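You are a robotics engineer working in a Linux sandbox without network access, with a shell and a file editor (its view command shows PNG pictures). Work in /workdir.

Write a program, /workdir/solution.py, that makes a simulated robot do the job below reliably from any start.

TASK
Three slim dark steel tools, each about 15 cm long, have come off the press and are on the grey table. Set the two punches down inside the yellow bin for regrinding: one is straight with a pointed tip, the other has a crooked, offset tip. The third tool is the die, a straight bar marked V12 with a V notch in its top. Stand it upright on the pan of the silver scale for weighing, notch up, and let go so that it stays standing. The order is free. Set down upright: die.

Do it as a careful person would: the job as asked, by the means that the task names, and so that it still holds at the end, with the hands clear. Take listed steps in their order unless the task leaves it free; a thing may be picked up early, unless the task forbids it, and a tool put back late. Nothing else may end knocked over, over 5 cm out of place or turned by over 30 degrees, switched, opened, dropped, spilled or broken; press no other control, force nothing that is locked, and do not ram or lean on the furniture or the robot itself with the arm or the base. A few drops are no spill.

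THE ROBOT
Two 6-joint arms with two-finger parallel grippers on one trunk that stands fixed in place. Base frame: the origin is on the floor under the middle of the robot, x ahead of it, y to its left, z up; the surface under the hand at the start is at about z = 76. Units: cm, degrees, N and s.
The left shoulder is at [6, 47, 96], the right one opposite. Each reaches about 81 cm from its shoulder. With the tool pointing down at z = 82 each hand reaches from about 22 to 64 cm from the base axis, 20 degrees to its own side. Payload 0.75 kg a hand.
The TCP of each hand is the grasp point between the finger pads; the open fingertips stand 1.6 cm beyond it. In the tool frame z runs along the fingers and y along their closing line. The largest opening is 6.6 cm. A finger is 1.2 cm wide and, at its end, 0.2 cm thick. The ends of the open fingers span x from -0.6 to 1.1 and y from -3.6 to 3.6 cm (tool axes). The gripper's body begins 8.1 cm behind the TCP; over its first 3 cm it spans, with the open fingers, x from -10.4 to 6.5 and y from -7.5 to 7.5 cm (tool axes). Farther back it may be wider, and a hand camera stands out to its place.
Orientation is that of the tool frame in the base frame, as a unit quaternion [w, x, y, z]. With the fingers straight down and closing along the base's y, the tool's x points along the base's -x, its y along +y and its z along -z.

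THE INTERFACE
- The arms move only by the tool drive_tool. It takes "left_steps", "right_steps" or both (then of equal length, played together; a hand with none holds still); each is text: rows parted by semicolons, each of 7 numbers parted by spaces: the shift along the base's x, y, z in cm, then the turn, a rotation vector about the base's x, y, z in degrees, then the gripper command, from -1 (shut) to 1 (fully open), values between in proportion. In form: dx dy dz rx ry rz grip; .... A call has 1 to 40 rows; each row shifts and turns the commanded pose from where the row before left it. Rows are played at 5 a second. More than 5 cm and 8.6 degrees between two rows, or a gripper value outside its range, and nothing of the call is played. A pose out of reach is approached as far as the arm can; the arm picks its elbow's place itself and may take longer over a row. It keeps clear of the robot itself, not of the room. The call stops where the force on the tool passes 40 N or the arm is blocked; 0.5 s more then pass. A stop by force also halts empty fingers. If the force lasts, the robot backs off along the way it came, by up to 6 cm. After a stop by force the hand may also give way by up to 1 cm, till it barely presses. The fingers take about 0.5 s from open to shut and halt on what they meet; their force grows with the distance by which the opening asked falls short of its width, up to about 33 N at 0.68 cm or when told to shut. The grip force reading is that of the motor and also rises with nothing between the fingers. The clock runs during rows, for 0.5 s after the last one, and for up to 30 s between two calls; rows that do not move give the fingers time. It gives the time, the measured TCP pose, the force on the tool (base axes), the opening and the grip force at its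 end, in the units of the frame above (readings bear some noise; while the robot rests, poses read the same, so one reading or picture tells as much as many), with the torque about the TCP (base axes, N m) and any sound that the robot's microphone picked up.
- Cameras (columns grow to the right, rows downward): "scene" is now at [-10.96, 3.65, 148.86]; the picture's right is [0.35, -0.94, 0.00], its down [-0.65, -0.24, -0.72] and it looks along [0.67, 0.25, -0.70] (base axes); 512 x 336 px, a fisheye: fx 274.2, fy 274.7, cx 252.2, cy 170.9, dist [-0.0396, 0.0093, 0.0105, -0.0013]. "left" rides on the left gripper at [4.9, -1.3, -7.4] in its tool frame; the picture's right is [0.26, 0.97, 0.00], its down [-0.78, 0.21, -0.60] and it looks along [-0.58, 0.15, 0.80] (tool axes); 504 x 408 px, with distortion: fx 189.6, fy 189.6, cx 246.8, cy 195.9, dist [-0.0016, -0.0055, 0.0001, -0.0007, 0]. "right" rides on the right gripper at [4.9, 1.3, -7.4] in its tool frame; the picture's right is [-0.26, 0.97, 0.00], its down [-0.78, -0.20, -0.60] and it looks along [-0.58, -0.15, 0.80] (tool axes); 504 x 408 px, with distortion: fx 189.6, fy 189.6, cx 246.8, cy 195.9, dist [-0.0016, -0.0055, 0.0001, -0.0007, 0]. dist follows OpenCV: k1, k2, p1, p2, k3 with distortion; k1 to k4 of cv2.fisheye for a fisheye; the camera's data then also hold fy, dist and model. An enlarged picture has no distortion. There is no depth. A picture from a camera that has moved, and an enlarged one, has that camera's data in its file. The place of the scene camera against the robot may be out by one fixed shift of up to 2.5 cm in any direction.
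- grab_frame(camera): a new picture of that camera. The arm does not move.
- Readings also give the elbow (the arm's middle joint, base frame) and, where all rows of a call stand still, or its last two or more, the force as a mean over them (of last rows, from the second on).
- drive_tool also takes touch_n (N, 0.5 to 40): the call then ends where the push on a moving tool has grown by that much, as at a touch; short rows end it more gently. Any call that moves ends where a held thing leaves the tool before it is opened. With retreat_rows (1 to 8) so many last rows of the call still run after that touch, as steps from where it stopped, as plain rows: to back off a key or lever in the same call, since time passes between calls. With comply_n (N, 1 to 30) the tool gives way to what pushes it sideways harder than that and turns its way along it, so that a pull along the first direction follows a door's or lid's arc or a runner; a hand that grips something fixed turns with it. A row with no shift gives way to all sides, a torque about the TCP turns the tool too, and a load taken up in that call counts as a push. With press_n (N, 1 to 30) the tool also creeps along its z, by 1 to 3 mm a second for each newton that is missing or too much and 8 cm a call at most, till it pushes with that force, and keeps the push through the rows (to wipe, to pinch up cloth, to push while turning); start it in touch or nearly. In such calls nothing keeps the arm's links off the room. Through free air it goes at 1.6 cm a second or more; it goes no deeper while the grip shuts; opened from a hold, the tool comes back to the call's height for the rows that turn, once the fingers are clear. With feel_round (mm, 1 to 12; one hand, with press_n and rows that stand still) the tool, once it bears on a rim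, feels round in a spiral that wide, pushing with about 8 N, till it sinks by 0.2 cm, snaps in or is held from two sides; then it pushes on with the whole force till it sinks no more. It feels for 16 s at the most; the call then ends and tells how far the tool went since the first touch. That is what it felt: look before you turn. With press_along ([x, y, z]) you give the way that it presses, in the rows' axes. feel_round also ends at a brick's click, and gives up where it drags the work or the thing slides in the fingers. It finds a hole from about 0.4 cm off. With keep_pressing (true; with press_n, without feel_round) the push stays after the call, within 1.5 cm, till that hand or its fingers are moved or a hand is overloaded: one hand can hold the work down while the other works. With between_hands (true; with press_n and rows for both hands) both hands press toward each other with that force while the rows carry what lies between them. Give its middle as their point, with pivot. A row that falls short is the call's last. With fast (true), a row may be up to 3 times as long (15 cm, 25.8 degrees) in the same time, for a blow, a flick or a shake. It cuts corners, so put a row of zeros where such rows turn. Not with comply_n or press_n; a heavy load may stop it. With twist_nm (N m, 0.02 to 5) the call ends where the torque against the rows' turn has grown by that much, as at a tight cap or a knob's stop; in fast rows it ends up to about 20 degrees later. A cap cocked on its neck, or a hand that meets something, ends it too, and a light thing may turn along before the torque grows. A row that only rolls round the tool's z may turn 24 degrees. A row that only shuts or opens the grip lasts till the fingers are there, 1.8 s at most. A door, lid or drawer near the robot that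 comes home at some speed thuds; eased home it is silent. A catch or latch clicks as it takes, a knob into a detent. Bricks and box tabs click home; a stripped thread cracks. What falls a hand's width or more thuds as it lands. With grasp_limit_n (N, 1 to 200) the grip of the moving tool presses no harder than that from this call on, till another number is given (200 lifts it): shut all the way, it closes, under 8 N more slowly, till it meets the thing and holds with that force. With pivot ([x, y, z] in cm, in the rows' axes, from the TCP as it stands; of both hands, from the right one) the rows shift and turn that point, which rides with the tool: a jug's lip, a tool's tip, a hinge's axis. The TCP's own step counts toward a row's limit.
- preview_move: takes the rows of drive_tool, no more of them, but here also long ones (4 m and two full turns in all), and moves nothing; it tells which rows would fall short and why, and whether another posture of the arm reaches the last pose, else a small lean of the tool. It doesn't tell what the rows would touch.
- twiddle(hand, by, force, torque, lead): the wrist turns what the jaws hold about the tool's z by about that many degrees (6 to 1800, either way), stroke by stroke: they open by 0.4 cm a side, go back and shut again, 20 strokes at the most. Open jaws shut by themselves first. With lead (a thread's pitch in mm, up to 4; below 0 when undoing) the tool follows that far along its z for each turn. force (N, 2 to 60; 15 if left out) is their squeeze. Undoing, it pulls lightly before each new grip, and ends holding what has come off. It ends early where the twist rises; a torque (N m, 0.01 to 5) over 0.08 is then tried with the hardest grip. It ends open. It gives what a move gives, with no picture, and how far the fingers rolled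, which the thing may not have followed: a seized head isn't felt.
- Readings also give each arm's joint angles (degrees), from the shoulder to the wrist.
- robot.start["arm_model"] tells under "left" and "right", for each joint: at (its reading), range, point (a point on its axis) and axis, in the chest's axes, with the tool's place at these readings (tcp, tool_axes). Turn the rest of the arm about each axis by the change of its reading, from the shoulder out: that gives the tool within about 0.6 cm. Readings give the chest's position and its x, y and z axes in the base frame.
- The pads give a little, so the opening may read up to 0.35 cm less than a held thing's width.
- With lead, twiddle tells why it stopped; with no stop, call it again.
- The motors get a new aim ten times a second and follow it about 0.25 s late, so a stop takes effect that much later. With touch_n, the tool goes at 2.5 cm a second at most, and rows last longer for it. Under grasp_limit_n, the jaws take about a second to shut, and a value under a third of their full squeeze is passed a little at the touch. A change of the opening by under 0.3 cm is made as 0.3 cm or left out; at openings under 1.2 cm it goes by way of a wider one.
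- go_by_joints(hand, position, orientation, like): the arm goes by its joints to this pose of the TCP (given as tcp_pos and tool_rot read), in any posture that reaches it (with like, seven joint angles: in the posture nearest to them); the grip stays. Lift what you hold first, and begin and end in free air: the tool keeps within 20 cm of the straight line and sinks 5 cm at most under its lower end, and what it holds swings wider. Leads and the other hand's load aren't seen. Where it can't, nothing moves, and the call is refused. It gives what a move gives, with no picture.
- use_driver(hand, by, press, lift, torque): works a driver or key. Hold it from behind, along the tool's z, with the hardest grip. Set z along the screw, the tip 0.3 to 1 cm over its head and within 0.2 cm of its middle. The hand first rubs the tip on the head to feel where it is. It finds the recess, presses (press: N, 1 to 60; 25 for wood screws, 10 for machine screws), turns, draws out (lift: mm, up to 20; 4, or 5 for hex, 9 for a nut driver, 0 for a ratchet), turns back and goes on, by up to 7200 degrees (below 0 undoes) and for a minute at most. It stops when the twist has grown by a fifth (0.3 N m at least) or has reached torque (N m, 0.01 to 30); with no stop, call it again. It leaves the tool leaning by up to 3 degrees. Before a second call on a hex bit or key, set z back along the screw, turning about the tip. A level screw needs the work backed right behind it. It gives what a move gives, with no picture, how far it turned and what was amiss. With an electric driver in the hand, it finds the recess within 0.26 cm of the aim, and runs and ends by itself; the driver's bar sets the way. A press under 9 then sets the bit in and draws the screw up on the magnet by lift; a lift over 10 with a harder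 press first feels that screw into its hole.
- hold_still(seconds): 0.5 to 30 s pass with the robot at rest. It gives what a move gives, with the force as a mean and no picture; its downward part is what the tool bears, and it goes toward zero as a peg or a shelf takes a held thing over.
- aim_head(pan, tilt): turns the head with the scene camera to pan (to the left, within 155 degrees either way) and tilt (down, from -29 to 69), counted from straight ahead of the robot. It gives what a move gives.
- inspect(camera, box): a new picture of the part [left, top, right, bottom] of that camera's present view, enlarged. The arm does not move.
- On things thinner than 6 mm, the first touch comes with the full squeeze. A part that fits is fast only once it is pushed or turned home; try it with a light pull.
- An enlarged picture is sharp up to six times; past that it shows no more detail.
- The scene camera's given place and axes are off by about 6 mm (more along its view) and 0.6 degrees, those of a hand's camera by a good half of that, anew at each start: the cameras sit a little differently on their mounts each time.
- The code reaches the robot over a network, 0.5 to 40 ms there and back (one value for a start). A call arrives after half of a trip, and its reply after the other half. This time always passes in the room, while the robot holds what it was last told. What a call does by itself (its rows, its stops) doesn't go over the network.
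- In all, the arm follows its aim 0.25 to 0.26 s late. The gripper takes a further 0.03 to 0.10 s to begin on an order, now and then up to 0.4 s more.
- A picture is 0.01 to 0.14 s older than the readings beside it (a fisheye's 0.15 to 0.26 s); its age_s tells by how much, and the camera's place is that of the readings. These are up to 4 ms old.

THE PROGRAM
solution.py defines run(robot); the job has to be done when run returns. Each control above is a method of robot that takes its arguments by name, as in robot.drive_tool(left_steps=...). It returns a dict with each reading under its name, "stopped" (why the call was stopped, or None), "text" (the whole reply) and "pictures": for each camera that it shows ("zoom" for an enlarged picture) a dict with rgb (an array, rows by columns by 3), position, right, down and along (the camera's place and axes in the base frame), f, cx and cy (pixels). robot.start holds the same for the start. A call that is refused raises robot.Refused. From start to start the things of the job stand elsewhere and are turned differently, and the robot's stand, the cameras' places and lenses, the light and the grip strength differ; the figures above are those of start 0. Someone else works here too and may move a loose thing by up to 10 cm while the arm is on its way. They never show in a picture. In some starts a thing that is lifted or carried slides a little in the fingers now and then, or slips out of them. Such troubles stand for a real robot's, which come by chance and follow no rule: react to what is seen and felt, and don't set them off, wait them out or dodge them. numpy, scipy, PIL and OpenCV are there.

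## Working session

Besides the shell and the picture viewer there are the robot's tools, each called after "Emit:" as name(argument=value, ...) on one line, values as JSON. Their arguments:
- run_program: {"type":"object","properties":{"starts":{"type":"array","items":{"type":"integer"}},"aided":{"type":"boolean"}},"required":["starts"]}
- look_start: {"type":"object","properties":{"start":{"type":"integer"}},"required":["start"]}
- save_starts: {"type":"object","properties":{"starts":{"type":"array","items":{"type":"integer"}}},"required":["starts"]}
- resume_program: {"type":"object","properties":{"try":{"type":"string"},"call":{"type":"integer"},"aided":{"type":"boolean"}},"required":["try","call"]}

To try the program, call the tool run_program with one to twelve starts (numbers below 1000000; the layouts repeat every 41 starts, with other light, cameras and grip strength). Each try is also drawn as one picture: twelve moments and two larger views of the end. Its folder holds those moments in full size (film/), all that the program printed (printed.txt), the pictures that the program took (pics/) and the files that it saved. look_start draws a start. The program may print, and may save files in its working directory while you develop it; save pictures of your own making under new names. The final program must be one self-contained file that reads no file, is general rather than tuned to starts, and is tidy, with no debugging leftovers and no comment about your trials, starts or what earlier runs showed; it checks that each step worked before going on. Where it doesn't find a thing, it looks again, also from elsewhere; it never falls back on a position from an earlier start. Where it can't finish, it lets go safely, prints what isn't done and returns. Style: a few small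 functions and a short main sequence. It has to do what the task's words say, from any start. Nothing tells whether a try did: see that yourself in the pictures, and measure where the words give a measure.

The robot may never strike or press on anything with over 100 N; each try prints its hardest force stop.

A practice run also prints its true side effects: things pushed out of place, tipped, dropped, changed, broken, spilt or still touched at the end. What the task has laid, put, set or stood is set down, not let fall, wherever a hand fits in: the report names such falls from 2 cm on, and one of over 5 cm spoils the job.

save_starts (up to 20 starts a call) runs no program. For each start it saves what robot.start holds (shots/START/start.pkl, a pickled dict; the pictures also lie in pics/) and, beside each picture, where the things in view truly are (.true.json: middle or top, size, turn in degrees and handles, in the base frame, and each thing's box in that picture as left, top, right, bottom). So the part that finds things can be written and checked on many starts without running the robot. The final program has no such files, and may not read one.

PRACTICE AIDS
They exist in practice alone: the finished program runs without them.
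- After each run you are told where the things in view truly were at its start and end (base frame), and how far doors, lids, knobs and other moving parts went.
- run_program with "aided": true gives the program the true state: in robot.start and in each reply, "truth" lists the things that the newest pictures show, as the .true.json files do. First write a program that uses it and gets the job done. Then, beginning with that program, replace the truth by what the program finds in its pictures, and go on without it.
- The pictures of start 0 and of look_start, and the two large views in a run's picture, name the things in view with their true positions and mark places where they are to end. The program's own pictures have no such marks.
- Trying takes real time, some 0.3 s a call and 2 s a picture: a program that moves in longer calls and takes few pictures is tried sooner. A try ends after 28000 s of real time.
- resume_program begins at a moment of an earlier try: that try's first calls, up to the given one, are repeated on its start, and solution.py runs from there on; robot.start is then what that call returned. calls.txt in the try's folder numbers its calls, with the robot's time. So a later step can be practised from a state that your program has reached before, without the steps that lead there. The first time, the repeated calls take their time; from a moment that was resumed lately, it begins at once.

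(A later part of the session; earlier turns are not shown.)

Emit:
run_program(starts=[111,102,135,155,140,124,149,142,151,156,127,152])

```text
start 111: the program ran to its end; ended at 300 s after 245 calls; force stops 0; side effects: none; picture: runs/026_start111/film.png
truly, at the start (base frame, cm): straight punch middle [36.0, 31.0, 76.7], turned -90.0 degrees; parts bin middle [35.5, 8.4, 82.2], turned 66.0 degrees; offset punch middle [31.5, -14.0, 76.7], turned -171.0 degrees; bending die middle [45.0, -11.8, 83.5], turned 168.0 degrees; parts scale pan top [64.8, -15.0, 77.8], turned -90.0 degrees; parts scale tare button middle [54.4, -20.5, 77.9], slid to -0.0 (shut 0.0, open 0.2); bend key middle [54.5, -35.0, 84.3], slid to -0.0 (shut 0.0, open 0.5)
truly, at the end (base frame, cm): straight punch middle [36.8, 7.4, 77.1], turned -172.0 degrees; parts bin middle [35.5, 8.4, 82.2], turned 66.0 degrees; offset punch middle [37.5, 6.7, 78.6], turned -39.0 degrees; bending die middle [64.4, -14.2, 85.3], turned 108.0 degrees; parts scale pan top [64.8, -15.0, 77.8], turned -90.0 degrees; bend key middle [54.5, -35.0, 84.3], slid to -0.0 (shut 0.0, open 0.5); belt run key middle [54.5, -42.0, 84.3], slid to -0.0 (shut 0.0, open 0.5); parts scale tare button middle [54.4, -20.5, 77.9], slid to -0.0 (shut 0.0, open 0.2); microfibre cloth middle [35.7, -49.2, 76.3], its own corners [[24.8, -37.9, 76.3], [24.3, -59.4, 76.4], [45.9, -60.0, 76.3], [46.4, -38.6, 76.4]], 100% lying open; belt stop key middle [54.5, -49.0, 84.3], slid to -0.0 (shut 0.0, open 0.5); control switch middle [63.2, -35.0, 84.7], turned to 45.0 degrees (shut -45.0, open 45.0); angle dial middle [63.2, -43.5, 84.7], turned to -50.0 degrees (shut -50.0, open 50.0); angle bracket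 middle [56.8, 42.0, 78.7], turned -87.0 degrees; gauge slider middle [70.7, 14.6, 92.0], slid to 0.0 (shut 0.0, open 9.8); parts scale middle [63.0, -15.0, 76.9], turned -90.0 degrees; counter reset key middle [54.5, -56.0, 84.3], slid to -0.0 (shut 0.0, open 0.5)
truly, parts that move: parts scale tare button slides from 0 (shut) to 2 (open) mm: -0 at the start, -0 to -0 on the way, -0 at the end; bend key slides from 0 (shut) to 5 (open) mm: -0 at the start, -0 to -0 on the way, -0 at the end; control switch turns from -45 (shut) to 45 (open) degrees: 45 at the start, 45 to 45 on the way, 45 at the end; angle dial turns from -50 (shut) to 50 (open) degrees: -50 at the start, -50 to -50 on the way, -50 at the end; gauge slider slides from 0 (shut) to 98 (open) mm: 0 at the start, 0 to 0 on the way, 0 at the end; belt run key slides from 0 (shut) to 5 (open) mm: -0 at the start, -0 to -0 on the way, -0 at the end; belt stop key slides from 0 (shut) to 5 (open) mm: -0 at the start, -0 to -0 on the way, -0 at the end; counter reset key slides from 0 (shut) to 5 (open) mm: -0 at the start, -0 to -0 on the way, -0 at the end
the offset punch left the fingers

start 102: the program ran to its end; ended at 265 s after 208 calls; force stops 0; side effects: none; picture: runs/026_start102/film.png
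truly, at the start (base frame, cm): straight punch middle [36.0, 31.0, 76.7], turned -90.0 degrees; parts bin middle [32.5, 6.0, 82.2], turned 83.0 degrees; offset punch middle [31.5, -14.0, 76.7], turned -171.0 degrees; bending die middle [47.0, -23.5, 83.5], turned 143.0 degrees; parts scale pan top [64.8, -15.0, 77.8], turned -90.0 degrees; parts scale tare button middle [54.4, -20.5, 77.9], slid to -0.0 (shut 0.0, open 0.2)
truly, at the end (base frame, cm): straight punch middle [33.6, 5.9, 77.1], turned -112.0 degrees; parts bin middle [32.5, 6.0, 82.2], turned 83.0 degrees; offset punch middle [31.0, 9.6, 78.4], turned 76.0 degrees; bending die middle [62.7, -15.2, 85.3], turned 122.0 degrees; parts scale pan top [64.8, -15.0, 77.8], turned -90.0 degrees; bend key middle [54.5, -35.0, 84.3], slid to -0.0 (shut 0.0, open 0.5); belt run key middle [54.5, -42.0, 84.3], slid to -0.0 (shut 0.0, open 0.5); microfibre cloth middle [35.7, -49.2, 76.3], its own corners [[24.8, -37.9, 76.3], [24.3, -59.4, 76.4], [45.9, -60.0, 76.3], [46.5, -38.6, 76.4]], 100% lying open; belt stop key middle [54.5, -49.0, 84.3], slid to -0.0 (shut 0.0, open 0.5); control switch middle [63.2, -35.0, 84.7], turned to 45.0 degrees (shut -45.0, open 45.0); angle bracket middle [56.8, 42.0, 78.7], turned -87.0 degrees; angle dial middle [63.2, -43.5, 84.7], turned to -50.0 degrees (shut -50.0, open 50.0); gauge slider middle [70.7, 14.7, 92.0], slid to 0.0 (shut 0.0, open 9.8)
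truly, parts that move: parts scale tare button slides from 0 (shut) to 2 (open) mm: -0 at the start, -0 to -0 on the way, -0 at the end; belt stop key slides from 0 (shut) to 5 (open) mm: -0 at the start, -0 to -0 on the way, -0 at the end; control switch turns from -45 (shut) to 45 (open) degrees: 45 at the start, 45 to 45 on the way, 45 at the end; angle dial turns from -50 (shut) to 50 (open) degrees: -50 at the start, -50 to -50 on the way, -50 at the end; gauge slider slides from 0 (shut) to 98 (open) mm: 0 at the start, 0 to 0 on the way, 0 at the end; bend key slides from 0 (shut) to 5 (open) mm: -0 at the start, -0 to -0 on the way, -0 at the end; belt run key slides from 0 (shut) to 5 (open) mm: -0 at the start, -0 to -0 on the way, -0 at the end; regrip switch turns from -45 (shut) to 45 (open) degrees: -45 at the start, -45 to -45 on the way, -45 at the end

start 135: the program ran to its end; ended at 237 s after 207 calls; force stops 0; side effects: none; picture: runs/026_start135/film.png
truly, at the start (base frame, cm): straight punch middle [36.0, 36.0, 76.7], turned -90.0 degrees; parts bin middle [38.4, 13.5, 82.2], turned -104.0 degrees; offset punch middle [31.5, -9.0, 76.7], turned -171.0 degrees; bending die middle [37.9, -6.0, 83.5], turned -140.0 degrees; parts scale pan top [64.8, -10.0, 77.8], turned -90.0 degrees; parts scale tare button middle [54.4, -15.5, 77.9], slid to -0.0 (shut 0.0, open 0.2); bend key middle [54.5, -30.0, 84.3], slid to -0.0 (shut 0.0, open 0.5)
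truly, at the end (base frame, cm): straight punch middle [37.3, 12.4, 77.1], turned -172.0 degrees; parts bin middle [38.4, 13.5, 82.2], turned -104.0 degrees; offset punch middle [36.4, 16.4, 77.1], turned 66.0 degrees; bending die middle [63.5, -9.5, 85.3], turned 108.0 degrees; parts scale pan top [64.8, -10.0, 77.8], turned -90.0 degrees; belt run key middle [54.5, -37.0, 84.3], slid to -0.0 (shut 0.0, open 0.5); microfibre cloth middle [35.7, -44.2, 76.3], its own corners [[24.8, -32.9, 76.3], [24.3, -54.4, 76.4], [45.9, -55.0, 76.3], [46.5, -33.6, 76.4]], 100% lying open; belt stop key middle [54.5, -44.0, 84.3], slid to -0.0 (shut 0.0, open 0.5); parts scale tare button middle [54.4, -15.5, 77.9], slid to -0.0 (shut 0.0, open 0.2); control switch middle [63.2, -30.0, 84.7], turned to 45.0 degrees (shut -45.0, open 45.0); angle dial middle [63.2, -38.5, 84.7], turned to -50.0 degrees (shut -50.0, open 50.0); counter reset key middle [54.5, -51.0, 84.3], slid to -0.0 (shut 0.0, open 0.5); gauge slider middle [70.7, 19.7, 92.0], slid to 0.0 (shut 0.0, open 9.8); angle bracket middle [56.8, 47.0, 78.7], turned -87.0 degrees; regrip switch middle [63.2, -47.0, 84.7], turned to -45.0 degrees (shut -45.0, open 45.0)
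truly, parts that move: parts scale tare button slides from 0 (shut) to 2 (open) mm: -0 at the start, -0 to -0 on the way, -0 at the end; bend key slides from 0 (shut) to 5 (open) mm: -0 at the start, -0 to -0 on the way, -0 at the end; control switch turns from -45 (shut) to 45 (open) degrees: 45 at the start, 45 to 45 on the way, 45 at the end; angle dial turns from -50 (shut) to 50 (open) degrees: -50 at the start, -50 to -50 on the way, -50 at the end; regrip switch turns from -45 (shut) to 45 (open) degrees: -45 at the start, -45 to -45 on the way, -45 at the end; gauge slider slides from 0 (shut) to 98 (open) mm: 0 at the start, 0 to 0 on the way, 0 at the end; belt run key slides from 0 (shut) to 5 (open) mm: -0 at the start, -0 to -0 on the way, -0 at the end; counter reset key slides from 0 (shut) to 5 (open) mm: -0 at the start, -0 to -0 on the way, -0 at the end

start 155: the program ran to its end; ended at 258 s after 203 calls; force stops 0; side effects: none; picture: runs/026_start155/film.png
truly, at the start (base frame, cm): straight punch middle [36.0, 36.0, 76.7], turned -90.0 degrees; parts bin middle [39.8, 10.2, 82.2], turned 79.0 degrees; offset punch middle [31.5, -9.0, 76.7], turned -171.0 degrees; bending die middle [36.4, -21.7, 83.5], turned -106.0 degrees; parts scale pan top [64.8, -10.0, 77.8], turned -90.0 degrees; parts scale tare button middle [54.4, -15.5, 77.9], slid to -0.0 (shut 0.0, open 0.2); bend key middle [54.5, -30.0, 84.3], slid to -0.0 (shut 0.0, open 0.5); belt run key middle [54.5, -37.0, 84.3], slid to -0.0 (shut 0.0, open 0.5)
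truly, at the end (base frame, cm): straight punch middle [39.3, 10.3, 77.1], turned -83.0 degrees; parts bin middle [39.8, 10.2, 82.2], turned 79.0 degrees; offset punch middle [40.8, 10.5, 78.6], turned 92.0 degrees; bending die middle [62.7, -7.6, 85.3], turned 119.0 degrees; parts scale pan top [64.8, -10.0, 77.8], turned -90.0 degrees; belt run key middle [54.5, -37.0, 84.3], slid to -0.0 (shut 0.0, open 0.5); microfibre cloth middle [35.7, -44.2, 76.3], its own corners [[24.8, -32.9, 76.3], [24.3, -54.4, 76.4], [45.9, -55.0, 76.3], [46.4, -33.6, 76.4]], 100% lying open; belt stop key middle [54.5, -44.0, 84.3], slid to -0.0 (shut 0.0, open 0.5); parts scale tare button middle [54.4, -15.5, 77.9], slid to -0.0 (shut 0.0, open 0.2); control switch middle [63.2, -30.0, 84.7], turned to 45.0 degrees (shut -45.0, open 45.0); angle dial middle [63.2, -38.5, 84.7], turned to -50.0 degrees (shut -50.0, open 50.0); counter reset key middle [54.5, -51.0, 84.3], slid to -0.0 (shut 0.0, open 0.5); gauge slider middle [70.7, 19.6, 92.0], slid to 0.0 (shut 0.0, open 9.8)
truly, parts that move: parts scale tare button slides from 0 (shut) to 2 (open) mm: -0 at the start, -0 to -0 on the way, -0 at the end; bend key slides from 0 (shut) to 5 (open) mm: -0 at the start, -0 to -0 on the way, -0 at the end; belt run key slides from 0 (shut) to 5 (open) mm: -0 at the start, -0 to -0 on the way, -0 at the end; control switch turns from -45 (shut) to 45 (open) degrees: 45 at the start, 45 to 45 on the way, 45 at the end; angle dial turns from -50 (shut) to 50 (open) degrees: -50 at the start, -50 to -50 on the way, -50 at the end; regrip switch turns from -45 (shut) to 45 (open) degrees: -45 at the start, -45 to -45 on the way, -45 at the end; gauge slider slides from 0 (shut) to 98 (open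) mm: 0 at the start, 0 to 0 on the way, 0 at the end; belt stop key slides from 0 (shut) to 5 (open) mm: -0 at the start, -0 to -0 on the way, -0 at the end

start 140: the program ran to its end; ended at 273 s after 211 calls; force stops 0; side effects: sash was dropped, not set down; picture: runs/026_start140/film.png
truly, at the start (base frame, cm): straight punch middle [41.0, 31.0, 76.7], turned -90.0 degrees; parts bin middle [46.6, 8.3, 82.2], turned 95.0 degrees; offset punch middle [36.5, -14.0, 76.7], turned -171.0 degrees; bending die middle [48.7, -15.4, 83.5], turned 16.0 degrees; parts scale pan top [69.8, -15.0, 77.8], turned -90.0 degrees; parts scale tare button middle [59.4, -20.5, 77.9], slid to -0.0 (shut 0.0, open 0.2); bend key middle [59.5, -35.0, 84.3], slid to -0.0 (shut 0.0, open 0.5); belt run key middle [59.5, -42.0, 84.3], slid to -0.0 (shut 0.0, open 0.5)
truly, at the end (base frame, cm): straight punch middle [45.6, 8.3, 77.1], turned -34.0 degrees; parts bin middle [46.6, 8.3, 82.2], turned 95.0 degrees; offset punch middle [46.3, 12.5, 77.1], turned 121.0 degrees; bending die middle [66.1, -15.0, 85.3], turned -61.0 degrees; bend key middle [59.5, -35.0, 84.3], slid to -0.0 (shut 0.0, open 0.5); microfibre cloth middle [40.7, -49.2, 76.3], its own corners [[29.8, -37.9, 76.3], [29.3, -59.4, 76.4], [50.9, -60.0, 76.3], [51.5, -38.6, 76.4]], 100% lying open; belt run key middle [59.5, -42.0, 84.3], slid to -0.0 (shut 0.0, open 0.5); belt stop key middle [59.5, -49.0, 84.3], slid to -0.0 (shut 0.0, open 0.5)
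truly, parts that move: parts scale tare button slides from 0 (shut) to 2 (open) mm: -0 at the start, -0 to -0 on the way, -0 at the end; bend key slides from 0 (shut) to 5 (open) mm: -0 at the start, -0 to -0 on the way, -0 at the end; belt run key slides from 0 (shut) to 5 (open) mm: -0 at the start, -0 to -0 on the way, -0 at the end; control switch turns from -45 (shut) to 45 (open) degrees: 45 at the start, 45 to 45 on the way, 45 at the end; belt stop key slides from 0 (shut) to 5 (open) mm: -0 at the start, -0 to -0 on the way, -0 at the end; angle dial turns from -50 (shut) to 50 (open) degrees: -50 at the start, -50 to -50 on the way, -50 at the end; regrip switch turns from -45 (shut) to 45 (open) degrees: -45 at the start, -45 to -45 on the way, -45 at the end; counter reset key slides from 0 (shut) to 5 (open) mm: -0 at the start, -0 to -0 on the way, -0 at the end

start 124: the program ran to its end; ended at 251 s after 206 calls; force stops 0; side effects: none; picture: runs/026_start124/film.png
truly, at the start (base frame, cm): straight punch middle [36.0, 31.0, 76.7], turned -90.0 degrees; parts bin middle [43.4, 9.7, 82.2], turned 2.0 degrees; offset punch middle [31.5, -14.0, 76.7], turned -171.0 degrees; bending die middle [37.8, -25.3, 83.5], turned 141.0 degrees; parts scale pan top [64.8, -15.0, 77.8], turned -90.0 degrees; parts scale tare button middle [54.4, -20.5, 77.9], slid to -0.0 (shut 0.0, open 0.2); gauge slider middle [70.7, 14.6, 92.0], slid to 0.0 (shut 0.0, open 9.8); bend key middle [54.5, -35.0, 84.3], slid to -0.0 (shut 0.0, open 0.5)
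truly, at the end (base frame, cm): straight punch middle [42.9, 11.0, 77.1], turned 163.0 degrees; parts bin middle [43.4, 9.6, 82.2], turned 2.0 degrees; offset punch middle [48.4, 8.3, 77.1], turned -175.0 degrees; bending die middle [65.9, -15.5, 85.3], turned -140.0 degrees; parts scale pan top [64.8, -15.0, 77.8], turned -90.0 degrees; bend key middle [54.5, -35.0, 84.3], slid to -0.0 (shut 0.0, open 0.5); belt run key middle [54.5, -42.0, 84.3], slid to -0.0 (shut 0.0, open 0.5); parts scale tare button middle [54.4, -20.5, 77.9], slid to -0.0 (shut 0.0, open 0.2); microfibre cloth middle [35.7, -49.2, 76.3], its own corners [[24.8, -37.9, 76.3], [24.3, -59.4, 76.4], [45.9, -60.0, 76.3], [46.4, -38.6, 76.4]], 100% lying open; belt stop key middle [54.5, -49.0, 84.3], slid to -0.0 (shut 0.0, open 0.5); control switch middle [63.2, -35.0, 84.7], turned to 45.0 degrees (shut -45.0, open 45.0); angle bracket middle [56.8, 42.0, 78.7], turned -87.0 degrees; gauge slider middle [70.7, 14.6, 92.0], slid to 0.0 (shut 0.0, open 9.8); angle dial middle [63.2, -43.5, 84.7], turned to -50.0 degrees (shut -50.0, open 50.0)
truly, parts that move: parts scale tare button slides from 0 (shut) to 2 (open) mm: -0 at the start, -0 to -0 on the way, -0 at the end; gauge slider slides from 0 (shut) to 98 (open) mm: 0 at the start, 0 to 0 on the way, 0 at the end; bend key slides from 0 (shut) to 5 (open) mm: -0 at the start, -0 to -0 on the way, -0 at the end; belt stop key slides from 0 (shut) to 5 (open) mm: -0 at the start, -0 to -0 on the way, -0 at the end; control switch turns from -45 (shut) to 45 (open) degrees: 45 at the start, 45 to 45 on the way, 45 at the end; angle dial turns from -50 (shut) to 50 (open) degrees: -50 at the start, -50 to -50 on the way, -50 at the end; belt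 run key slides from 0 (shut) to 5 (open) mm: -0 at the start, -0 to -0 on the way, -0 at the end; counter reset key slides from 0 (shut) to 5 (open) mm: -0 at the start, -0 to -0 on the way, -0 at the end

start 149: the program ran to its end; ended at 262 s after 206 calls; force stops 0; side effects: none; picture: runs/026_start149/film.png
truly, at the start (base frame, cm): straight punch middle [36.0, 36.0, 76.7], turned -90.0 degrees; parts bin middle [31.4, 12.5, 82.2], turned 4.0 degrees; offset punch middle [31.5, -9.0, 76.7], turned -171.0 degrees; bending die middle [44.8, -7.7, 83.5], turned 60.0 degrees; parts scale pan top [64.8, -10.0, 77.8], turned -90.0 degrees; parts scale tare button middle [54.4, -15.5, 77.9], slid to -0.0 (shut 0.0, open 0.2); bend key middle [54.5, -30.0, 84.3], slid to -0.0 (shut 0.0, open 0.5); gauge slider middle [70.7, 19.6, 92.0], slid to 0.0 (shut 0.0, open 9.8)
truly, at the end (base frame, cm): straight punch middle [30.3, 11.6, 77.1], turned 148.0 degrees; parts bin middle [31.4, 12.5, 82.2], turned 5.0 degrees; offset punch middle [34.4, 8.2, 77.1], turned -110.0 degrees; bending die middle [65.0, -11.8, 85.3], turned 120.0 degrees; parts scale pan top [64.8, -10.0, 77.8], turned -90.0 degrees; belt run key middle [54.5, -37.0, 84.3], slid to -0.0 (shut 0.0, open 0.5); microfibre cloth middle [35.7, -44.2, 76.3], its own corners [[24.8, -32.9, 76.3], [24.3, -54.4, 76.4], [45.9, -55.0, 76.3], [46.4, -33.6, 76.4]], 100% lying open; belt stop key middle [54.5, -44.0, 84.3], slid to -0.0 (shut 0.0, open 0.5); parts scale tare button middle [54.4, -15.5, 77.9], slid to -0.0 (shut 0.0, open 0.2); control switch middle [63.2, -30.0, 84.7], turned to 45.0 degrees (shut -45.0, open 45.0); counter reset key middle [54.5, -51.0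, 84.3], slid to -0.0 (shut 0.0, open 0.5); angle dial middle [63.2, -38.5, 84.7], turned to -50.0 degrees (shut -50.0, open 50.0); gauge slider middle [70.7, 19.6, 92.0], slid to 0.0 (shut 0.0, open 9.8)
truly, parts that move: parts scale tare button slides from 0 (shut) to 2 (open) mm: -0 at the start, -0 to -0 on the way, -0 at the end; bend key slides from 0 (shut) to 5 (open) mm: -0 at the start, -0 to -0 on the way, -0 at the end; gauge slider slides from 0 (shut) to 98 (open) mm: 0 at the start, 0 to 0 on the way, 0 at the end; control switch turns from -45 (shut) to 45 (open) degrees: 45 at the start, 45 to 45 on the way, 45 at the end; angle dial turns from -50 (shut) to 50 (open) degrees: -50 at the start, -50 to -50 on the way, -50 at the end; counter reset key slides from 0 (shut) to 5 (open) mm: -0 at the start, -0 to -0 on the way, -0 at the end; belt run key slides from 0 (shut) to 5 (open) mm: -0 at the start, -0 to -0 on the way, -0 at the end; belt stop key slides from 0 (shut) to 5 (open) mm: -0 at the start, -0 to -0 on the way, -0 at the end

start 142: the program ran to its end; ended at 357 s after 266 calls; force stops 0; side effects: none; picture: runs/026_start142/film.png
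truly, at the start (base frame, cm): straight punch middle [36.0, 31.0, 76.7], turned -90.0 degrees; parts bin middle [30.9, 3.0, 82.2], turned -93.0 degrees; offset punch middle [31.5, -14.0, 76.7], turned -171.0 degrees; bending die middle [42.3, -10.0, 83.5], turned 33.0 degrees; parts scale pan top [64.8, -15.0, 77.8], turned -90.0 degrees; parts scale tare button middle [54.4, -20.5, 77.9], slid to -0.0 (shut 0.0, open 0.2)
truly, at the end (base frame, cm): straight punch middle [30.5, 2.8, 77.1], turned 119.0 degrees; parts bin middle [30.9, 3.0, 82.2], turned -93.0 degrees; offset punch middle [26.2, 0.2, 77.1], turned -131.0 degrees; bending die middle [65.9, -13.9, 85.3], turned -50.0 degrees; parts scale pan top [64.8, -15.0, 77.8], turned -90.0 degrees; bend key middle [54.5, -35.0, 84.3], slid to -0.0 (shut 0.0, open 0.5); belt run key middle [54.5, -42.0, 84.3], slid to -0.0 (shut 0.0, open 0.5); microfibre cloth middle [35.7, -49.2, 76.3], its own corners [[24.8, -37.9, 76.3], [24.3, -59.4, 76.4], [45.9, -60.0, 76.3], [46.5, -38.6, 76.4]], 100% lying open; belt stop key middle [54.5, -49.0, 84.3], slid to -0.0 (shut 0.0, open 0.5); control switch middle [63.2, -35.0, 84.7], turned to 45.0 degrees (shut -45.0, open 45.0); angle bracket middle [56.8, 42.0, 78.7], turned -87.0 degrees; gauge slider middle [70.7, 14.7, 92.0], slid to 0.0 (shut 0.0, open 9.8); angle dial middle [63.2, -43.5, 84.7], turned to -50.0 degrees (shut -50.0, open 50.0); sanding block middle [65.0, 30.5, 77.5], turned -2.0 degrees
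truly, parts that move: parts scale tare button slides from 0 (shut) to 2 (open) mm: -0 at the start, -0 to -0 on the way, -0 at the end; bend key slides from 0 (shut) to 5 (open) mm: -0 at the start, -0 to -0 on the way, -0 at the end; control switch turns from -45 (shut) to 45 (open) degrees: 45 at the start, 45 to 45 on the way, 45 at the end; angle dial turns from -50 (shut) to 50 (open) degrees: -50 at the start, -50 to -50 on the way, -50 at the end; gauge slider slides from 0 (shut) to 98 (open) mm: 0 at the start, 0 to 0 on the way, 0 at the end; belt stop key slides from 0 (shut) to 5 (open) mm: -0 at the start, -0 to -0 on the way, -0 at the end; belt run key slides from 0 (shut) to 5 (open) mm: -0 at the start, -0 to -0 on the way, -0 at the end; regrip switch turns from -45 (shut) to 45 (open) degrees: -45 at the start, -45 to -45 on the way, -45 at the end
the offset punch has been moved
the offset punch left the fingers

start 151: the program ran to its end; ended at 277 s after 205 calls; force stops 0; side effects: none; picture: runs/026_start151/film.png
truly, at the start (base frame, cm): straight punch middle [36.0, 31.0, 76.7], turned -90.0 degrees; parts bin middle [36.3, 5.7, 82.2], turned 85.0 degrees; offset punch middle [31.5, -14.0, 76.7], turned -171.0 degrees; bending die middle [25.9, -26.0, 83.5], turned -149.0 degrees; parts scale pan top [64.8, -15.0, 77.8], turned -90.0 degrees; parts scale tare button middle [54.4, -20.5, 77.9], slid to -0.0 (shut 0.0, open 0.2)
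truly, at the end (base frame, cm): straight punch middle [36.8, 5.8, 77.1], turned -51.0 degrees; parts bin middle [36.3, 5.7, 82.2], turned 85.0 degrees; offset punch middle [34.6, 6.7, 78.6], turned 117.0 degrees; bending die middle [64.2, -14.5, 85.3], turned 129.0 degrees; parts scale pan top [64.8, -15.0, 77.8], turned -90.0 degrees; bend key middle [54.5, -35.0, 84.3], slid to -0.0 (shut 0.0, open 0.5); belt run key middle [54.5, -42.0, 84.3], slid to -0.0 (shut 0.0, open 0.5); parts scale tare button middle [54.4, -20.5, 77.9], slid to -0.0 (shut 0.0, open 0.2); microfibre cloth middle [35.7, -49.2, 76.3], its own corners [[24.8, -37.9, 76.3], [24.3, -59.4, 76.4], [45.9, -60.0, 76.3], [46.5, -38.6, 76.4]], 100% lying open; belt stop key middle [54.5, -49.0, 84.3], slid to -0.0 (shut 0.0, open 0.5); control switch middle [63.2, -35.0, 84.7], turned to 45.0 degrees (shut -45.0, open 45.0); angle bracket middle [56.8, 42.0, 78.7], turned -87.0 degrees; angle dial middle [63.2, -43.5, 84.7], turned to -50.0 degrees (shut -50.0, open 50.0); gauge slider middle [70.7, 14.7, 92.0], slid to 0.0 (shut 0.0, open 9.8)
truly, parts that move: parts scale tare button slides from 0 (shut) to 2 (open) mm: -0 at the start, -0 to -0 on the way, -0 at the end; control switch turns from -45 (shut) to 45 (open) degrees: 45 at the start, 45 to 45 on the way, 45 at the end; angle dial turns from -50 (shut) to 50 (open) degrees: -50 at the start, -50 to -50 on the way, -50 at the end; gauge slider slides from 0 (shut) to 98 (open) mm: 0 at the start, 0 to 0 on the way, 0 at the end; belt stop key slides from 0 (shut) to 5 (open) mm: -0 at the start, -0 to -0 on the way, -0 at the end; bend key slides from 0 (shut) to 5 (open) mm: -0 at the start, -0 to -0 on the way, -0 at the end; belt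 run key slides from 0 (shut) to 5 (open) mm: -0 at the start, -0 to -0 on the way, -0 at the end; regrip switch turns from -45 (shut) to 45 (open) degrees: -45 at the start, -45 to -45 on the way, -45 at the end

start 156: the program ran to its end; ended at 248 s after 204 calls; force stops 0; side effects: none; picture: runs/026_start156/film.png
truly, at the start (base frame, cm): straight punch middle [36.0, 36.0, 76.7], turned -90.0 degrees; parts bin middle [32.1, 14.7, 82.2], turned 179.0 degrees; offset punch middle [31.5, -9.0, 76.7], turned -171.0 degrees; bending die middle [44.1, -20.4, 83.5], turned 65.0 degrees; parts scale pan top [64.8, -10.0, 77.8], turned -90.0 degrees; gauge slider middle [70.7, 19.6, 92.0], slid to 0.0 (shut 0.0, open 9.8); parts scale tare button middle [54.4, -15.5, 77.9], slid to -0.0 (shut 0.0, open 0.2); bend key middle [54.5, -30.0, 84.3], slid to -0.0 (shut 0.0, open 0.5); height gauge middle [65.8, 16.7, 85.8], turned -90.0 degrees; sanding block middle [65.0, 35.5, 77.5], turned -2.0 degrees
truly, at the end (base frame, cm): straight punch middle [33.5, 13.8, 77.1], turned -6.0 degrees; parts bin middle [32.1, 14.7, 82.2], turned 179.0 degrees; offset punch middle [30.0, 12.1, 77.1], turned -151.0 degrees; bending die middle [64.6, -9.4, 85.3], turned 131.0 degrees; parts scale pan top [64.8, -10.0, 77.8], turned -90.0 degrees; belt run key middle [54.5, -37.0, 84.3], slid to -0.0 (shut 0.0, open 0.5); microfibre cloth middle [35.7, -44.2, 76.3], its own corners [[24.8, -32.9, 76.3], [24.3, -54.4, 76.4], [45.9, -55.0, 76.3], [46.4, -33.6, 76.4]], 100% lying open; belt stop key middle [54.5, -44.0, 84.3], slid to -0.0 (shut 0.0, open 0.5); parts scale tare button middle [54.4, -15.5, 77.9], slid to -0.0 (shut 0.0, open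 0.2); control switch middle [63.2, -30.0, 84.7], turned to 45.0 degrees (shut -45.0, open 45.0); counter reset key middle [54.5, -51.0, 84.3], slid to -0.0 (shut 0.0, open 0.5); angle dial middle [63.2, -38.5, 84.7], turned to -50.0 degrees (shut -50.0, open 50.0); gauge slider middle [70.7, 19.6, 92.0], slid to 0.0 (shut 0.0, open 9.8); regrip switch middle [63.2, -47.0, 84.7], turned to -45.0 degrees (shut -45.0, open 45.0)
truly, parts that move: gauge slider slides from 0 (shut) to 98 (open) mm: 0 at the start, 0 to 0 on the way, 0 at the end; parts scale tare button slides from 0 (shut) to 2 (open) mm: -0 at the start, -0 to -0 on the way, -0 at the end; bend key slides from 0 (shut) to 5 (open) mm: -0 at the start, -0 to -0 on the way, -0 at the end; belt stop key slides from 0 (shut) to 5 (open) mm: -0 at the start, -0 to -0 on the way, -0 at the end; control switch turns from -45 (shut) to 45 (open) degrees: 45 at the start, 45 to 45 on the way, 45 at the end; angle dial turns from -50 (shut) to 50 (open) degrees: -50 at the start, -50 to -50 on the way, -50 at the end; regrip switch turns from -45 (shut) to 45 (open) degrees: -45 at the start, -45 to -45 on the way, -45 at the end; counter reset key slides from 0 (shut) to 5 (open) mm: -0 at the start, -0 to -0 on the way, -0 at the end

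start 127: the program ran to its end; ended at 272 s after 207 calls; force stops 0; side effects: none; picture: runs/026_start127/film.png
truly, at the start (base frame, cm): straight punch middle [36.0, 31.0, 76.7], turned -90.0 degrees; parts bin middle [34.2, 9.9, 82.2], turned 3.0 degrees; offset punch middle [31.5, -14.0, 76.7], turned -171.0 degrees; bending die middle [42.7, -15.5, 83.5], turned 123.0 degrees; parts scale pan top [64.8, -15.0, 77.8], turned -90.0 degrees; parts scale tare button middle [54.4, -20.5, 77.9], slid to -0.0 (shut 0.0, open 0.2)
truly, at the end (base frame, cm): straight punch middle [33.3, 11.0, 77.1], turned 146.0 degrees; parts bin middle [34.2, 9.9, 82.2], turned 3.0 degrees; offset punch middle [36.2, 7.0, 77.1], turned -18.0 degrees; bending die middle [65.3, -13.9, 85.3], turned 13.0 degrees; parts scale pan top [64.8, -15.0, 77.8], turned -90.0 degrees; bend key middle [54.5, -35.0, 84.3], slid to -0.0 (shut 0.0, open 0.5); belt run key middle [54.5, -42.0, 84.3], slid to -0.0 (shut 0.0, open 0.5); microfibre cloth middle [35.7, -49.2, 76.3], its own corners [[24.8, -37.9, 76.3], [24.3, -59.4, 76.4], [45.9, -60.0, 76.3], [46.4, -38.6, 76.4]], 100% lying open; belt stop key middle [54.5, -49.0, 84.3], slid to -0.0 (shut 0.0, open 0.5); control switch middle [63.2, -35.0, 84.7], turned to 45.0 degrees (shut -45.0, open 45.0); angle bracket middle [56.8, 42.0, 78.7], turned -87.0 degrees; gauge slider middle [70.7, 14.6, 92.0], slid to 0.0 (shut 0.0, open 9.8); angle dial middle [63.2, -43.5, 84.7], turned to -50.0 degrees (shut -50.0, open 50.0); sanding block middle [65.0, 30.5, 77.5], turned -2.0 degrees
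truly, parts that move: parts scale tare button slides from 0 (shut) to 2 (open) mm: -0 at the start, -0 to -0 on the way, -0 at the end; bend key slides from 0 (shut) to 5 (open) mm: -0 at the start, -0 to -0 on the way, -0 at the end; control switch turns from -45 (shut) to 45 (open) degrees: 45 at the start, 45 to 45 on the way, 45 at the end; angle dial turns from -50 (shut) to 50 (open) degrees: -50 at the start, -50 to -50 on the way, -50 at the end; gauge slider slides from 0 (shut) to 98 (open) mm: 0 at the start, 0 to 0 on the way, 0 at the end; belt run key slides from 0 (shut) to 5 (open) mm: -0 at the start, -0 to -0 on the way, -0 at the end; belt stop key slides from 0 (shut) to 5 (open) mm: -0 at the start, -0 to -0 on the way, -0 at the end; regrip switch turns from -45 (shut) to 45 (open) degrees: -45 at the start, -45 to -45 on the way, -45 at the end

start 152: the program ran to its end; ended at 495 s after 357 calls; force stops 28, the hardest at 40 N; side effects: none; picture: runs/026_start152/film.png
truly, at the start (base frame, cm): straight punch middle [36.0, 31.0, 76.7], turned -90.0 degrees; parts bin middle [35.5, 8.4, 82.2], turned 66.0 degrees; offset punch middle [31.5, -14.0, 76.7], turned -171.0 degrees; bending die middle [45.0, -11.8, 83.5], turned 168.0 degrees; parts scale pan top [64.8, -15.0, 77.8], turned -90.0 degrees; parts scale tare button middle [54.4, -20.5, 77.9], slid to -0.0 (shut 0.0, open 0.2); bend key middle [54.5, -35.0, 84.3], slid to -0.0 (shut 0.0, open 0.5)
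truly, at the end (base frame, cm): straight punch middle [36.2, 9.0, 77.1], turned -119.0 degrees; parts bin middle [35.5, 8.4, 82.2], turned 66.0 degrees; offset punch middle [36.2, 10.4, 78.6], turned 68.0 degrees; bending die middle [62.1, -16.1, 85.3], turned 25.0 degrees; parts scale pan top [64.8, -15.0, 77.8], turned -90.0 degrees; bend key middle [54.5, -35.0, 84.3], slid to -0.0 (shut 0.0, open 0.5); belt run key middle [54.5, -42.0, 84.3], slid to -0.0 (shut 0.0, open 0.5); parts scale tare button middle [54.4, -20.5, 77.9], slid to -0.0 (shut 0.0, open 0.2); microfibre cloth middle [35.7, -49.2, 76.3], its own corners [[24.8, -37.9, 76.3], [24.3, -59.4, 76.4], [45.9, -60.0, 76.3], [46.5, -38.6, 76.4]], 100% lying open; belt stop key middle [54.5, -49.0, 84.3], slid to -0.0 (shut 0.0, open 0.5); control switch middle [63.2, -35.0, 84.7], turned to 45.0 degrees (shut -45.0, open 45.0); angle bracket middle [56.8, 42.0, 78.7], turned -87.0 degrees; gauge slider middle [70.7, 14.7, 92.0], slid to 0.0 (shut 0.0, open 9.8); angle dial middle [63.2, -43.5, 84.7], turned to -50.0 degrees (shut -50.0, open 50.0)
truly, parts that move: parts scale tare button slides from 0 (shut) to 2 (open) mm: -0 at the start, -0 to -0 on the way, -0 at the end; bend key slides from 0 (shut) to 5 (open) mm: -0 at the start, -0 to -0 on the way, -0 at the end; control switch turns from -45 (shut) to 45 (open) degrees: 45 at the start, 45 to 45 on the way, 45 at the end; angle dial turns from -50 (shut) to 50 (open) degrees: -50 at the start, -50 to -50 on the way, -50 at the end; counter reset key slides from 0 (shut) to 5 (open) mm: -0 at the start, -0 to -0 on the way, -0 at the end; gauge slider slides from 0 (shut) to 98 (open) mm: 0 at the start, 0 to 0 on the way, 0 at the end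; belt stop key slides from 0 (shut) to 5 (open) mm: -0 at the start, -0 to -0 on the way, -0 at the end; belt run key slides from 0 (shut) to 5 (open) mm: -0 at the start, -0 to -0 on the way, -0 at the end
the right arm was stopped on its way
the right arm was stopped on its way
the right arm was stopped on its way
the right arm was stopped on its way
the right arm was stopped on its way
the right arm was stopped on its way
the right arm was stopped on its way
the right arm was stopped on its way
the straight punch is not where it was
```

```bash
cd /workdir; awk '{n=substr($0,2)+0} n>=150' runs/026_start140/dbg.txt | grep -v '  orient' | sed 's/  */ /g' | cut -c1-200 | head -50; echo; awk '{n=substr($0,2)+0} n>=30&&n<=125' runs/026_start152/dbg.txt | grep -v '  orient' | sed 's/  */ /g; s/the force on the tool passed its limit/LIM/' | cut -c1-190 | head -70
```

```text
[153 203.3] look_at True 0.67 [0.67, 0.81] offset punch at [ 36.3 -14. 76.7] az -89 lean 90.0 low 76.00 | TRUE None yaw None tilt None low 0 [-0. -0.1 -0.2 -1.2 0.9 -0.3] 0.8s
[154 206.0] r 7 d [ 0.3 -0.9 -6.9 2.4 -0.4 -0.1] at [ 37.2 -17.1 82.9] q [119. 62. 36. 68.] F [3. 3. 5.] w 5.39 0.0 
[158 206.0] look_at True 0.72 [0.72, 0.8] offset punch at [ 36.6 -14. 76.7] az -89 lean 90.0 low 76.00 | TRUE None yaw None tilt None low 0 [-0.1 -0.1 0.2 -2.2 -0.8 0.1] 0.8s
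[159 208.4] r 5 d [ 0.6 -0.1 -3.3 1. 2. 0.3] at [ 37.5 -17.6 79.2] q [118. 68. 37. 60.] F [-11. -4. 5.] w 5.39 0.1 
[160 209.1] r 1 d [ 0.2 0.3 0.1 0.2 -0.4 -0.1] at [ 37.9 -17.4 79.2] q [117. 68. 37. 61.] F [-11. -6. 4.] w 5.39 0.1 
[161 212.5] r 17 d [ 0. 0. -2.4 0. 0. 0. ] at [ 38. -17.2 77.7] q [116. 71. 36. 57.] F [-3. 0. 0.] w 5.42 0.9 STOP stopped in row 15 (right hand): the force on the tool changed by as much as was asked
[165 212.5] look_at True 0.71 [0.71, 0.76] offset punch at [ 36.7 -14. 76.7] az -89 lean 90.0 low 76.00 | TRUE None yaw None tilt None low 0 [-0. -0.1 -0.2 -2.3 0.6 0.4] 1.0s
[166 214.9] r 3 d [0. 0. 0. 0. 0. 0.] at [ 38. -17.3 77.7] q [116. 71. 36. 57.] F [-0. 1. -0.] w 1.78 32.8 
[167 217.1] r 8 d [0. 0. 5.5 0. 0. 0. ] at [ 37.6 -17.6 81.8] q [116. 60. 40. 70.] F [ 4. 2. -13.] w 1.78 32.7 
[167 217.1] >> lay_in_bin right
[168 226.6] r 40 d [ 1.9 22. 21.3 -19.9 -62.9 67.1] at [ 40.1 4.7 103.8] q [ 58. -12. 57. 74.] F [-5. -9. -3.] w 1.78 32.3 
[169 228.3] r 6 d [ 2.8 4.2 0. 0.5 -15.7 20.4] at [ 42.6 9. 103.4] q [55. -7. 42. 47.] F [-15. -23. -8.] w 1.78 31.9 
[173 228.3] look_at_load 0.65 0.58 [0.56, 0.62] offset punch at [42.7 10.2 99. ] az -53 lean 26.8 low 91.69 | TRUE None yaw None tilt None low 0 [-0.1 0.1 -0.4 0.9 -1.9 0. ] 0.7s
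[174 231.4] r 8 d [ -0.1 -0.4 -12. -4.1 12.2 -2.2] at [42.6 8.7 91.9] q [58. 1. 40. 47.] F [-1. 0. 2.] w 1.78 32.0 
[175 232.5] r 2 d [-0. -0. -0.8 -0.4 0.7 0. ] at [42.5 8.6 90.9] q [58. 1. 40. 47.] F [-12. -17. -3.] w 1.78 31.7 
[180 232.5] look_at_load 0.75 0.61 [0.71, 0.53] offset punch at [42. 9.4 86.5] az -31 lean 39.0 low 79.83 | TRUE None yaw None tilt None low 0 [ 0.2 -0. -0.1 1.3 -0.5 -0.9] 0.9s
[181 236.5] r 11 d [-0.1 0.5 -3.3 -2. -3.2 2.9] at [42.2 9. 87.3] q [61. -2. 35. 45.] F [-14. -23. -3.] w 1.78 32.1 
[186 236.5] look_at_load 0.63 0.63 [0.59, 0.34] offset punch at [41.8 9.6 83. ] az -28 lean 33.1 low 75.96 | TRUE None yaw None tilt None low 0 [ 0. 0. -0.1 1.2 -0.4 -0.4] 1.3s
[186 236.5] >> let_go right 
[187 240.1] r 3 d [0. 0. 0. 0. 0. 0.] at [42.2 9. 87.2] q [61. -2. 35. 45.] F [-4. -6. -1.] w 3.6 0.2 
[188 241.7] r 5 d [-0. 0. 4. 0. 0. 0.] at [42.1 8.9 89.3] q [58. -1. 41. 45.] F [-2. -3. -9.] w 3.6 0.1 
[189 243.2] r 5 d [ 0. 0. 13.8 12.4 -8. -0. ] at [ 42.7 9.6 103. ] q [57. -1. 38. 45.] F [-1. -1. -7.] w 3.6 0.0 
[189 243.2] >> punch_in_bin offset punch
[190 251.2] r 37 d [-12.7 -56.7 3.1 -47.8 10.8 -11. ] at [ 30. -47.3 109.7] q [106. 2. 96. -3.] F [5. 2. 3.] w 3.6 0.0 
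[191 252.3] l 3 d [0. 0. 0. 0. 0. 0.] at [ 29.8 47.4 108.9] q [104. 2. 101. -4.] F [-1. 0. -1.] w 6.58 0.1 
[192 260.8] l 39 d [ 15.2 -35.4 -4.9 -7.3 4.7 100.1] at [ 44.9 12.2 103.6] q [ 65. 3. 77. 140.] F [-14. 13. -5.] w 6.58 0.2 
[195 260.8] look_in_bin 58.5 shown 1.00
[195 260.8] >> die_on_pan die
[196 266.1] r 21 d [ 0. 22.3 -3.6 -3.4 -0.7 44.8] at [ 29.7 -25.1 106.1] q [97. -1. 90. -2.] F [ -9. -10. -6.] w 3.6 0.1 
[197 271.7] l 25 d [ -15.1 12.8 3.2 8.3 -5.3 -145.1] at [ 30.4 24.6 106.5] q [91. 2. 96. -4.] F [13. -9. 6.] w 6.58 0.1 
[211 271.7] search_for True 0.80 die at [ 66. -15.3 85.3] az -155 lean 0.0 low 77.80 ax [-0. 0.] | TRUE None yaw None tilt None low 0 9.1s
[211 271.7] cpu 68.594169754

[ 31 10.2] search_for True 0.62 offset punch at [ 31.4 -14.4 76.7] az -90 lean 90.0 low 76.00 | TRUE None yaw None tilt None low 0 4.9s
[ 31 10.2] >> pick right die 
[ 32 37.2] l 20 d [ 0.3 22.2 0.7 -1. -1.4 43.8] at [ 30.2 47.3 107.1] q [111. 1. 91. -3.] F [ 4. -1. 2.] w 6.6 0.1 
[ 33 38.4] r 3 d [0. 0. 0. 0. 0. 0.] at [ 30.2 -25. 106. ] q [97. 1. 90. -4.] F [ 2. 2. -0.] w 6.6 0.1 
[ 34 42.4] r 17 d [ 12.4 4.4 -8.7 39. -25.8 31.2] at [ 42.2 -20.6 98. ] q [113. 57. 48. -92.] F [ 1. -1. 7.] w 6.6 0.1 
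[ 38 42.4] look_at True 0.66 [0.66, 0.11] die at [ 46.2 -10.5 83.5] az 70 lean 0.0 low 76.00 ax [-0. 0.] | TRUE None yaw None tilt None low 0 [-0.1 0.1 -0. -0.1 1.6 0.1] 1.1s
[ 39 46.1] r 10 d [ 3. 6.8 -6.1 -2.7 -0.7 -7.2] at [ 45. -14.1 91.5] q [108. 60. 31. -86.] F [-11. -6. 3.] w 6.6 0.0 
[ 43 46.1] look_at True 0.70 [0.7] die at [ 46.7 -10.1 83.5] az 72 lean 0.0 low 76.00 ax [-0. 0.] | TRUE None yaw None tilt None low 0 [-0. 0. -0.5 0.7 1. 0.1] 0.9s
[ 44 49.7] r 10 d [ 1.7 3.8 -2.3 -0.4 -0. 1.6] at [ 46.7 -10.4 89. ] q [ 99. 59. 30. -85.] F [-11. -9. 3.] w 6.6 0.0 
[ 45 51.2] r 3 d [0. 0. 0. 0. 0. 0.] at [ 46.7 -10.2 89. ] q [ 99. 59. 30. -85.] F [-10. -6. 3.] w 1.3 33.2 
[ 46 53.4] r 8 d [0. 0. 5.5 0. 0. 0. ] at [ 46.5 -10.5 91. ] q [ 96. 48. 35. -72.] F [ 2. 2. -17.] w 1.3 32.9 
[ 46 53.4] >> stand_on_pan right
[ 46 53.4] >> swing_plumb right
[ 46 53.4] >> carry_to_pan right left
[ 47 58.2] r 21 d [ 18.7 -5.4 4.8 1. -3.6 -31.9] at [ 65.5 -15.7 97.9] q [ 60. 12. 37. -22.] F [-24. -12. -8.] w 1.3 33.5 
[ 48 59.3] l 3 d [0. 0. 0. 0. 0. 0.] at [ 30.2 47.3 107.1] q [111. 1. 91. -3.] F [ 1. -0. 0.] w 6.6 0.0 
[ 49 66.3] l 32 d [ 18.1 -44.8 -4.7 -28.5 -26.6 -46.9] at [ 48.2 2.5 102.4] q [70. 2. 44. -3.] F [1. 1. 6.] w 6.6 0.1 
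[ 57 66.3] look_at_load 0.83 0.80 [0.61, 0.78, 0.71] die at [ 64.8 -17.4 91.9] az 38 lean 8.7 low 84.32 ax [-8.4 -2.2] | TRUE None yaw None tilt None low 0 [ 0.2 -0.1 -0.1 0. 1.9 -0.3] [-0. 
[ 58 72.1] r 16 d [-2.2 -0.6 -3.3 -2.2 8.4 0. ] at [ 63.3 -16.1 94.9] q [ 61. 13. 43. -20.] F [-1. -1. 1.] w 1.3 33.0 
[ 63 72.1] look_at_load 0.85 0.79 [0.7, 0.77, 0.74] die at [ 61.7 -18.1 89.1] az 37 lean 3.4 low 81.58 ax [-2.7 -2. ] | TRUE None yaw None tilt None low 0 [ 0.2 -0.1 -0.2 -0.2 2.2 0.2] [-0.1
[ 64 76.8] r 12 d [-0.8 -0.6 -2.8 -2. 2.7 0. ] at [ 62.6 -16.6 92.5] q [ 64. 12. 43. -20.] F [3. 1. 2.] w 1.27 33.6 
[ 69 76.8] look_at_load 0.85 0.73 [0.74, 0.77, 0.74] die at [ 61.4 -18.2 86.5] az 36 lean 12.4 low 79.00 ax [-9.4 -7.9] | TRUE None yaw None tilt None low 0 [ 0.2 -0.2 -0.4 0.3 2. 0.1] [-0.2
[ 69 76.8] >> swing_plumb right
[ 70 80.1] r 31 d [-21.3 -8.3 0.7 2.2 -5.1 -36.2] at [ 62.3 -16.7 91.4] q [ 66. 13. 40. -21.] F [ 0. 1. -1.] w 1.27 33.5 STOP stopped in row 5 (right hand): LIM at 40 N (the reading 
[ 71 82.6] r 40 d [-18.3 -9.7 12. 2.2 -4.5 -37.1] at [ 62.1 -16.8 91.5] q [ 65. 13. 42. -21.] F [-0. -0. -2.] w 1.27 33.1 STOP stopped in row 10 (right hand): LIM at 40 N (the readin 
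[ 72 86.1] r 40 d [ -6.9 -3.7 11.9 1.7 -1.7 -14.2] at [ 61.9 -16.8 91.6] q [ 65. 13. 43. -20.] F [ 5. 3. -1.] w 1.27 33.0 STOP stopped in row 14 (right hand): LIM at 40 N (the readin 
[ 72 86.1] !! TROUBLE the right arm was stopped on its way
[ 72 86.1] !! TROUBLE the right arm was stopped on its way
[ 72 86.1] >> stand_on_pan right
[ 72 86.1] >> swing_plumb right
[ 73 88.0] r 32 d [-20.6 -8.1 1.6 2.4 -6.7 -36.7] at [ 61.8 -16.9 91.7] q [ 65. 13. 44. -20.] F [ 5. 2. -0.] w 1.27 33.1 STOP stopped in row 7 (right hand): LIM at 40 N (the reading 
[ 74 90.1] r 40 d [-17.8 -9.5 11.7 2.3 -6.5 -37.3] at [ 61.7 -17. 91.4] q [ 65. 12. 44. -20.] F [-1. -0. -2.] w 1.12 33.0 STOP stopped in row 7 (right hand): LIM at 40 N (the reading 
[ 75 93.4] r 40 d [ -6.9 -3.7 11.9 1.8 -2.3 -14.6] at [ 61.5 -17. 91.6] q [ 65. 12. 45. -20.] F [ 5. 2. -2.] w 1.12 32.6 STOP stopped in row 14 (right hand): LIM at 40 N (the readin 
[ 75 93.4] !! TROUBLE the right arm was stopped on its way
[ 75 93.4] !! TROUBLE the right arm was stopped on its way
[ 75 93.4] >> stand_on_pan right
[ 75 93.4] >> swing_plumb right
[ 76 95.4] r 31 d [-20.2 -7.9 1.6 2.3 -7.9 -36.9] at [ 61.4 -17. 91.7] q [ 65. 13. 46. -20.] F [ 1. 2. -2.] w 1.12 32.3 STOP stopped in row 7 (right hand): LIM at 40 N (the reading 
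[ 77 97.8] r 40 d [-18.8 -10.1 11.7 2.3 -8.3 -40.5] at [ 61.2 -17. 91.4] q [ 65. 13. 46. -21.] F [-1. 1. -3.] w 1.12 32.6 STOP stopped in row 9 (right hand): LIM at 40 N (the reading 
[ 78 101.0] r 40 d [ -7. -3.7 12. 1.9 -2.9 -15.1] at [ 61. -17.1 91.4] q [ 65. 13. 46. -21.] F [ 0. 0. -2.] w 1.12 33.4 STOP stopped in row 13 (right hand): LIM at 40 N (the readin 
[ 78 101.0] !! TROUBLE the right arm was stopped on its way
[ 78 101.0] !! TROUBLE the right arm was stopped on its way
[ 78 101.0] >> stand_on_pan right
[ 78 101.0] >> swing_plumb right
[ 79 103.0] r 31 d [-19.7 -7.8 1.8 2.1 -9.2 -37.4] at [ 60.9 -17.1 91.6] q [ 65. 13. 47. -21.] F [ 4. 2. -1.] w 1.12 33.2 STOP stopped in row 7 (right hand): LIM at 40 N (the reading 
[ 80 105.8] r 40 d [-17.6 -9.5 11.8 2. -9.1 -39.3] at [ 60.6 -17.2 91.7] q [ 65. 13. 48. -20.] F [ 5. 2. -1.] w 1.12 33.1 STOP stopped in row 11 (right hand): LIM at 40 N (the readin 
[ 81 109.1] r 40 d [ -6.9 -3.7 11.7 2. -3.6 -15.5] at [ 60.3 -17.3 91.4] q [ 65. 13. 49. -21.] F [ 5. 3. -0.] w 1.12 33.5 STOP stopped in row 13 (right hand): LIM at 40 N (the readin 
[ 81 109.1] !! TROUBLE the right arm was stopped on its way
[ 81 109.1] !! TROUBLE the right arm was stopped on its way
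[ 81 109.1] >> stand_on_pan right
[ 81 109.1] >> swing_plumb right
[ 82 111.0] r 30 d [-19. -7.6 1.8 2.2 -11.1 -37.8] at [ 60.3 -17.3 91.7] q [ 65. 13. 49. -20.] F [ 1. 1. -3.] w 1.12 33.0 STOP stopped in row 7 (right hand): LIM at 40 N (the reading 
[ 83 113.0] r 40 d [-18.1 -9.1 11.7 2. -11.4 -40.4] at [ 60.1 -17.4 91.4] q [ 66. 13. 49. -21.] F [ 3. 2. -1.] w 1.12 32.8 STOP stopped in row 7 (right hand): LIM at 40 N (the reading 
[ 84 116.8] r 40 d [ -6.4 -3.5 12. 2.1 -4. -15. ] at [ 60.1 -17.5 91.9] q [ 65. 13. 50. -21.] F [ 1. -0. -2.] w 1.12 32.7 STOP stopped in row 16 (right hand): LIM at 40 N (the readin 
[ 84 116.8] !! TROUBLE the right arm was stopped on its way
[ 84 116.8] !! TROUBLE the right arm was stopped on its way
[ 84 116.8] >> stand_on_pan right
[ 84 116.8] >> swing_plumb right
[ 85 118.4] r 28 d [-18.8 -7.4 1.3 2.5 -12. -38.3] at [ 59.8 -17.5 91.5] q [ 66. 14. 50. -21.] F [ 6. 3. -1.] w 1.12 32.5 STOP stopped in row 5 (right hand): LIM at 40 N (the reading 
[ 86 121.1] r 40 d [-17.6 -8.9 11.9 2.1 -12.4 -40.9] at [ 59.7 -17.5 91.8] q [ 65. 14. 51. -21.] F [6. 3. 0.] w 1.12 33.3 STOP stopped in row 11 (right hand): LIM at 40 N (the readin 
[ 87 124.6] r 40 d [ -6.9 -3.8 11.6 2.3 -4.9 -16.6] at [ 59.6 -17.6 92.2] q [ 65. 14. 52. -21.] F [4. 3. 0.] w 1.12 33.3 STOP stopped in row 15 (right hand): LIM at 40 N (the readin 
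[ 87 124.6] !! TROUBLE the right arm was stopped on its way
[ 87 124.6] !! TROUBLE the right arm was stopped on its way
[ 87 124.6] >> stand_on_pan right
[ 87 124.6] >> swing_plumb right
[ 88 126.4] r 28 d [-18.2 -7.3 1. 1.8 -13. -38.6] at [ 59.3 -17.5 92. ] q [ 66. 14. 52. -22.] F [ 4. 2. -1.] w 1.12 32.7 STOP stopped in row 6 (right hand): LIM at 40 N (the reading 
[ 89 135.0] r 40 d [-17.4 -8.3 11.4 1.4 -13.3 -40.4] at [ 42.4 -25.9 102.9] q [112. -37. 48. 59.] F [12. 8. -7.] w 1.1 33.4 
[ 90 138.5] r 15 d [ -0.6 0.9 -10.2 0. 0. 1.5] at [ 41.5 -25. 94.4] q [124. -53. 34. 80.] F [0. 2. 2.] w 1.1 33.3 
[ 91 140.7] r 8 d [0. 0. 0. 0. 0. 0.] at [ 41.5 -25. 94.3] q [124. -53. 34. 81.] F [-1. -1. 2.] w 1.15 10.8 
[ 92 142.8] r 8 d [0. 0. 0. 0. 0. 0.] at [ 41.5 -25. 94.3] q [124. -53. 34. 81.] F [-3. -2. -2.] w 1.1 32.8 
```

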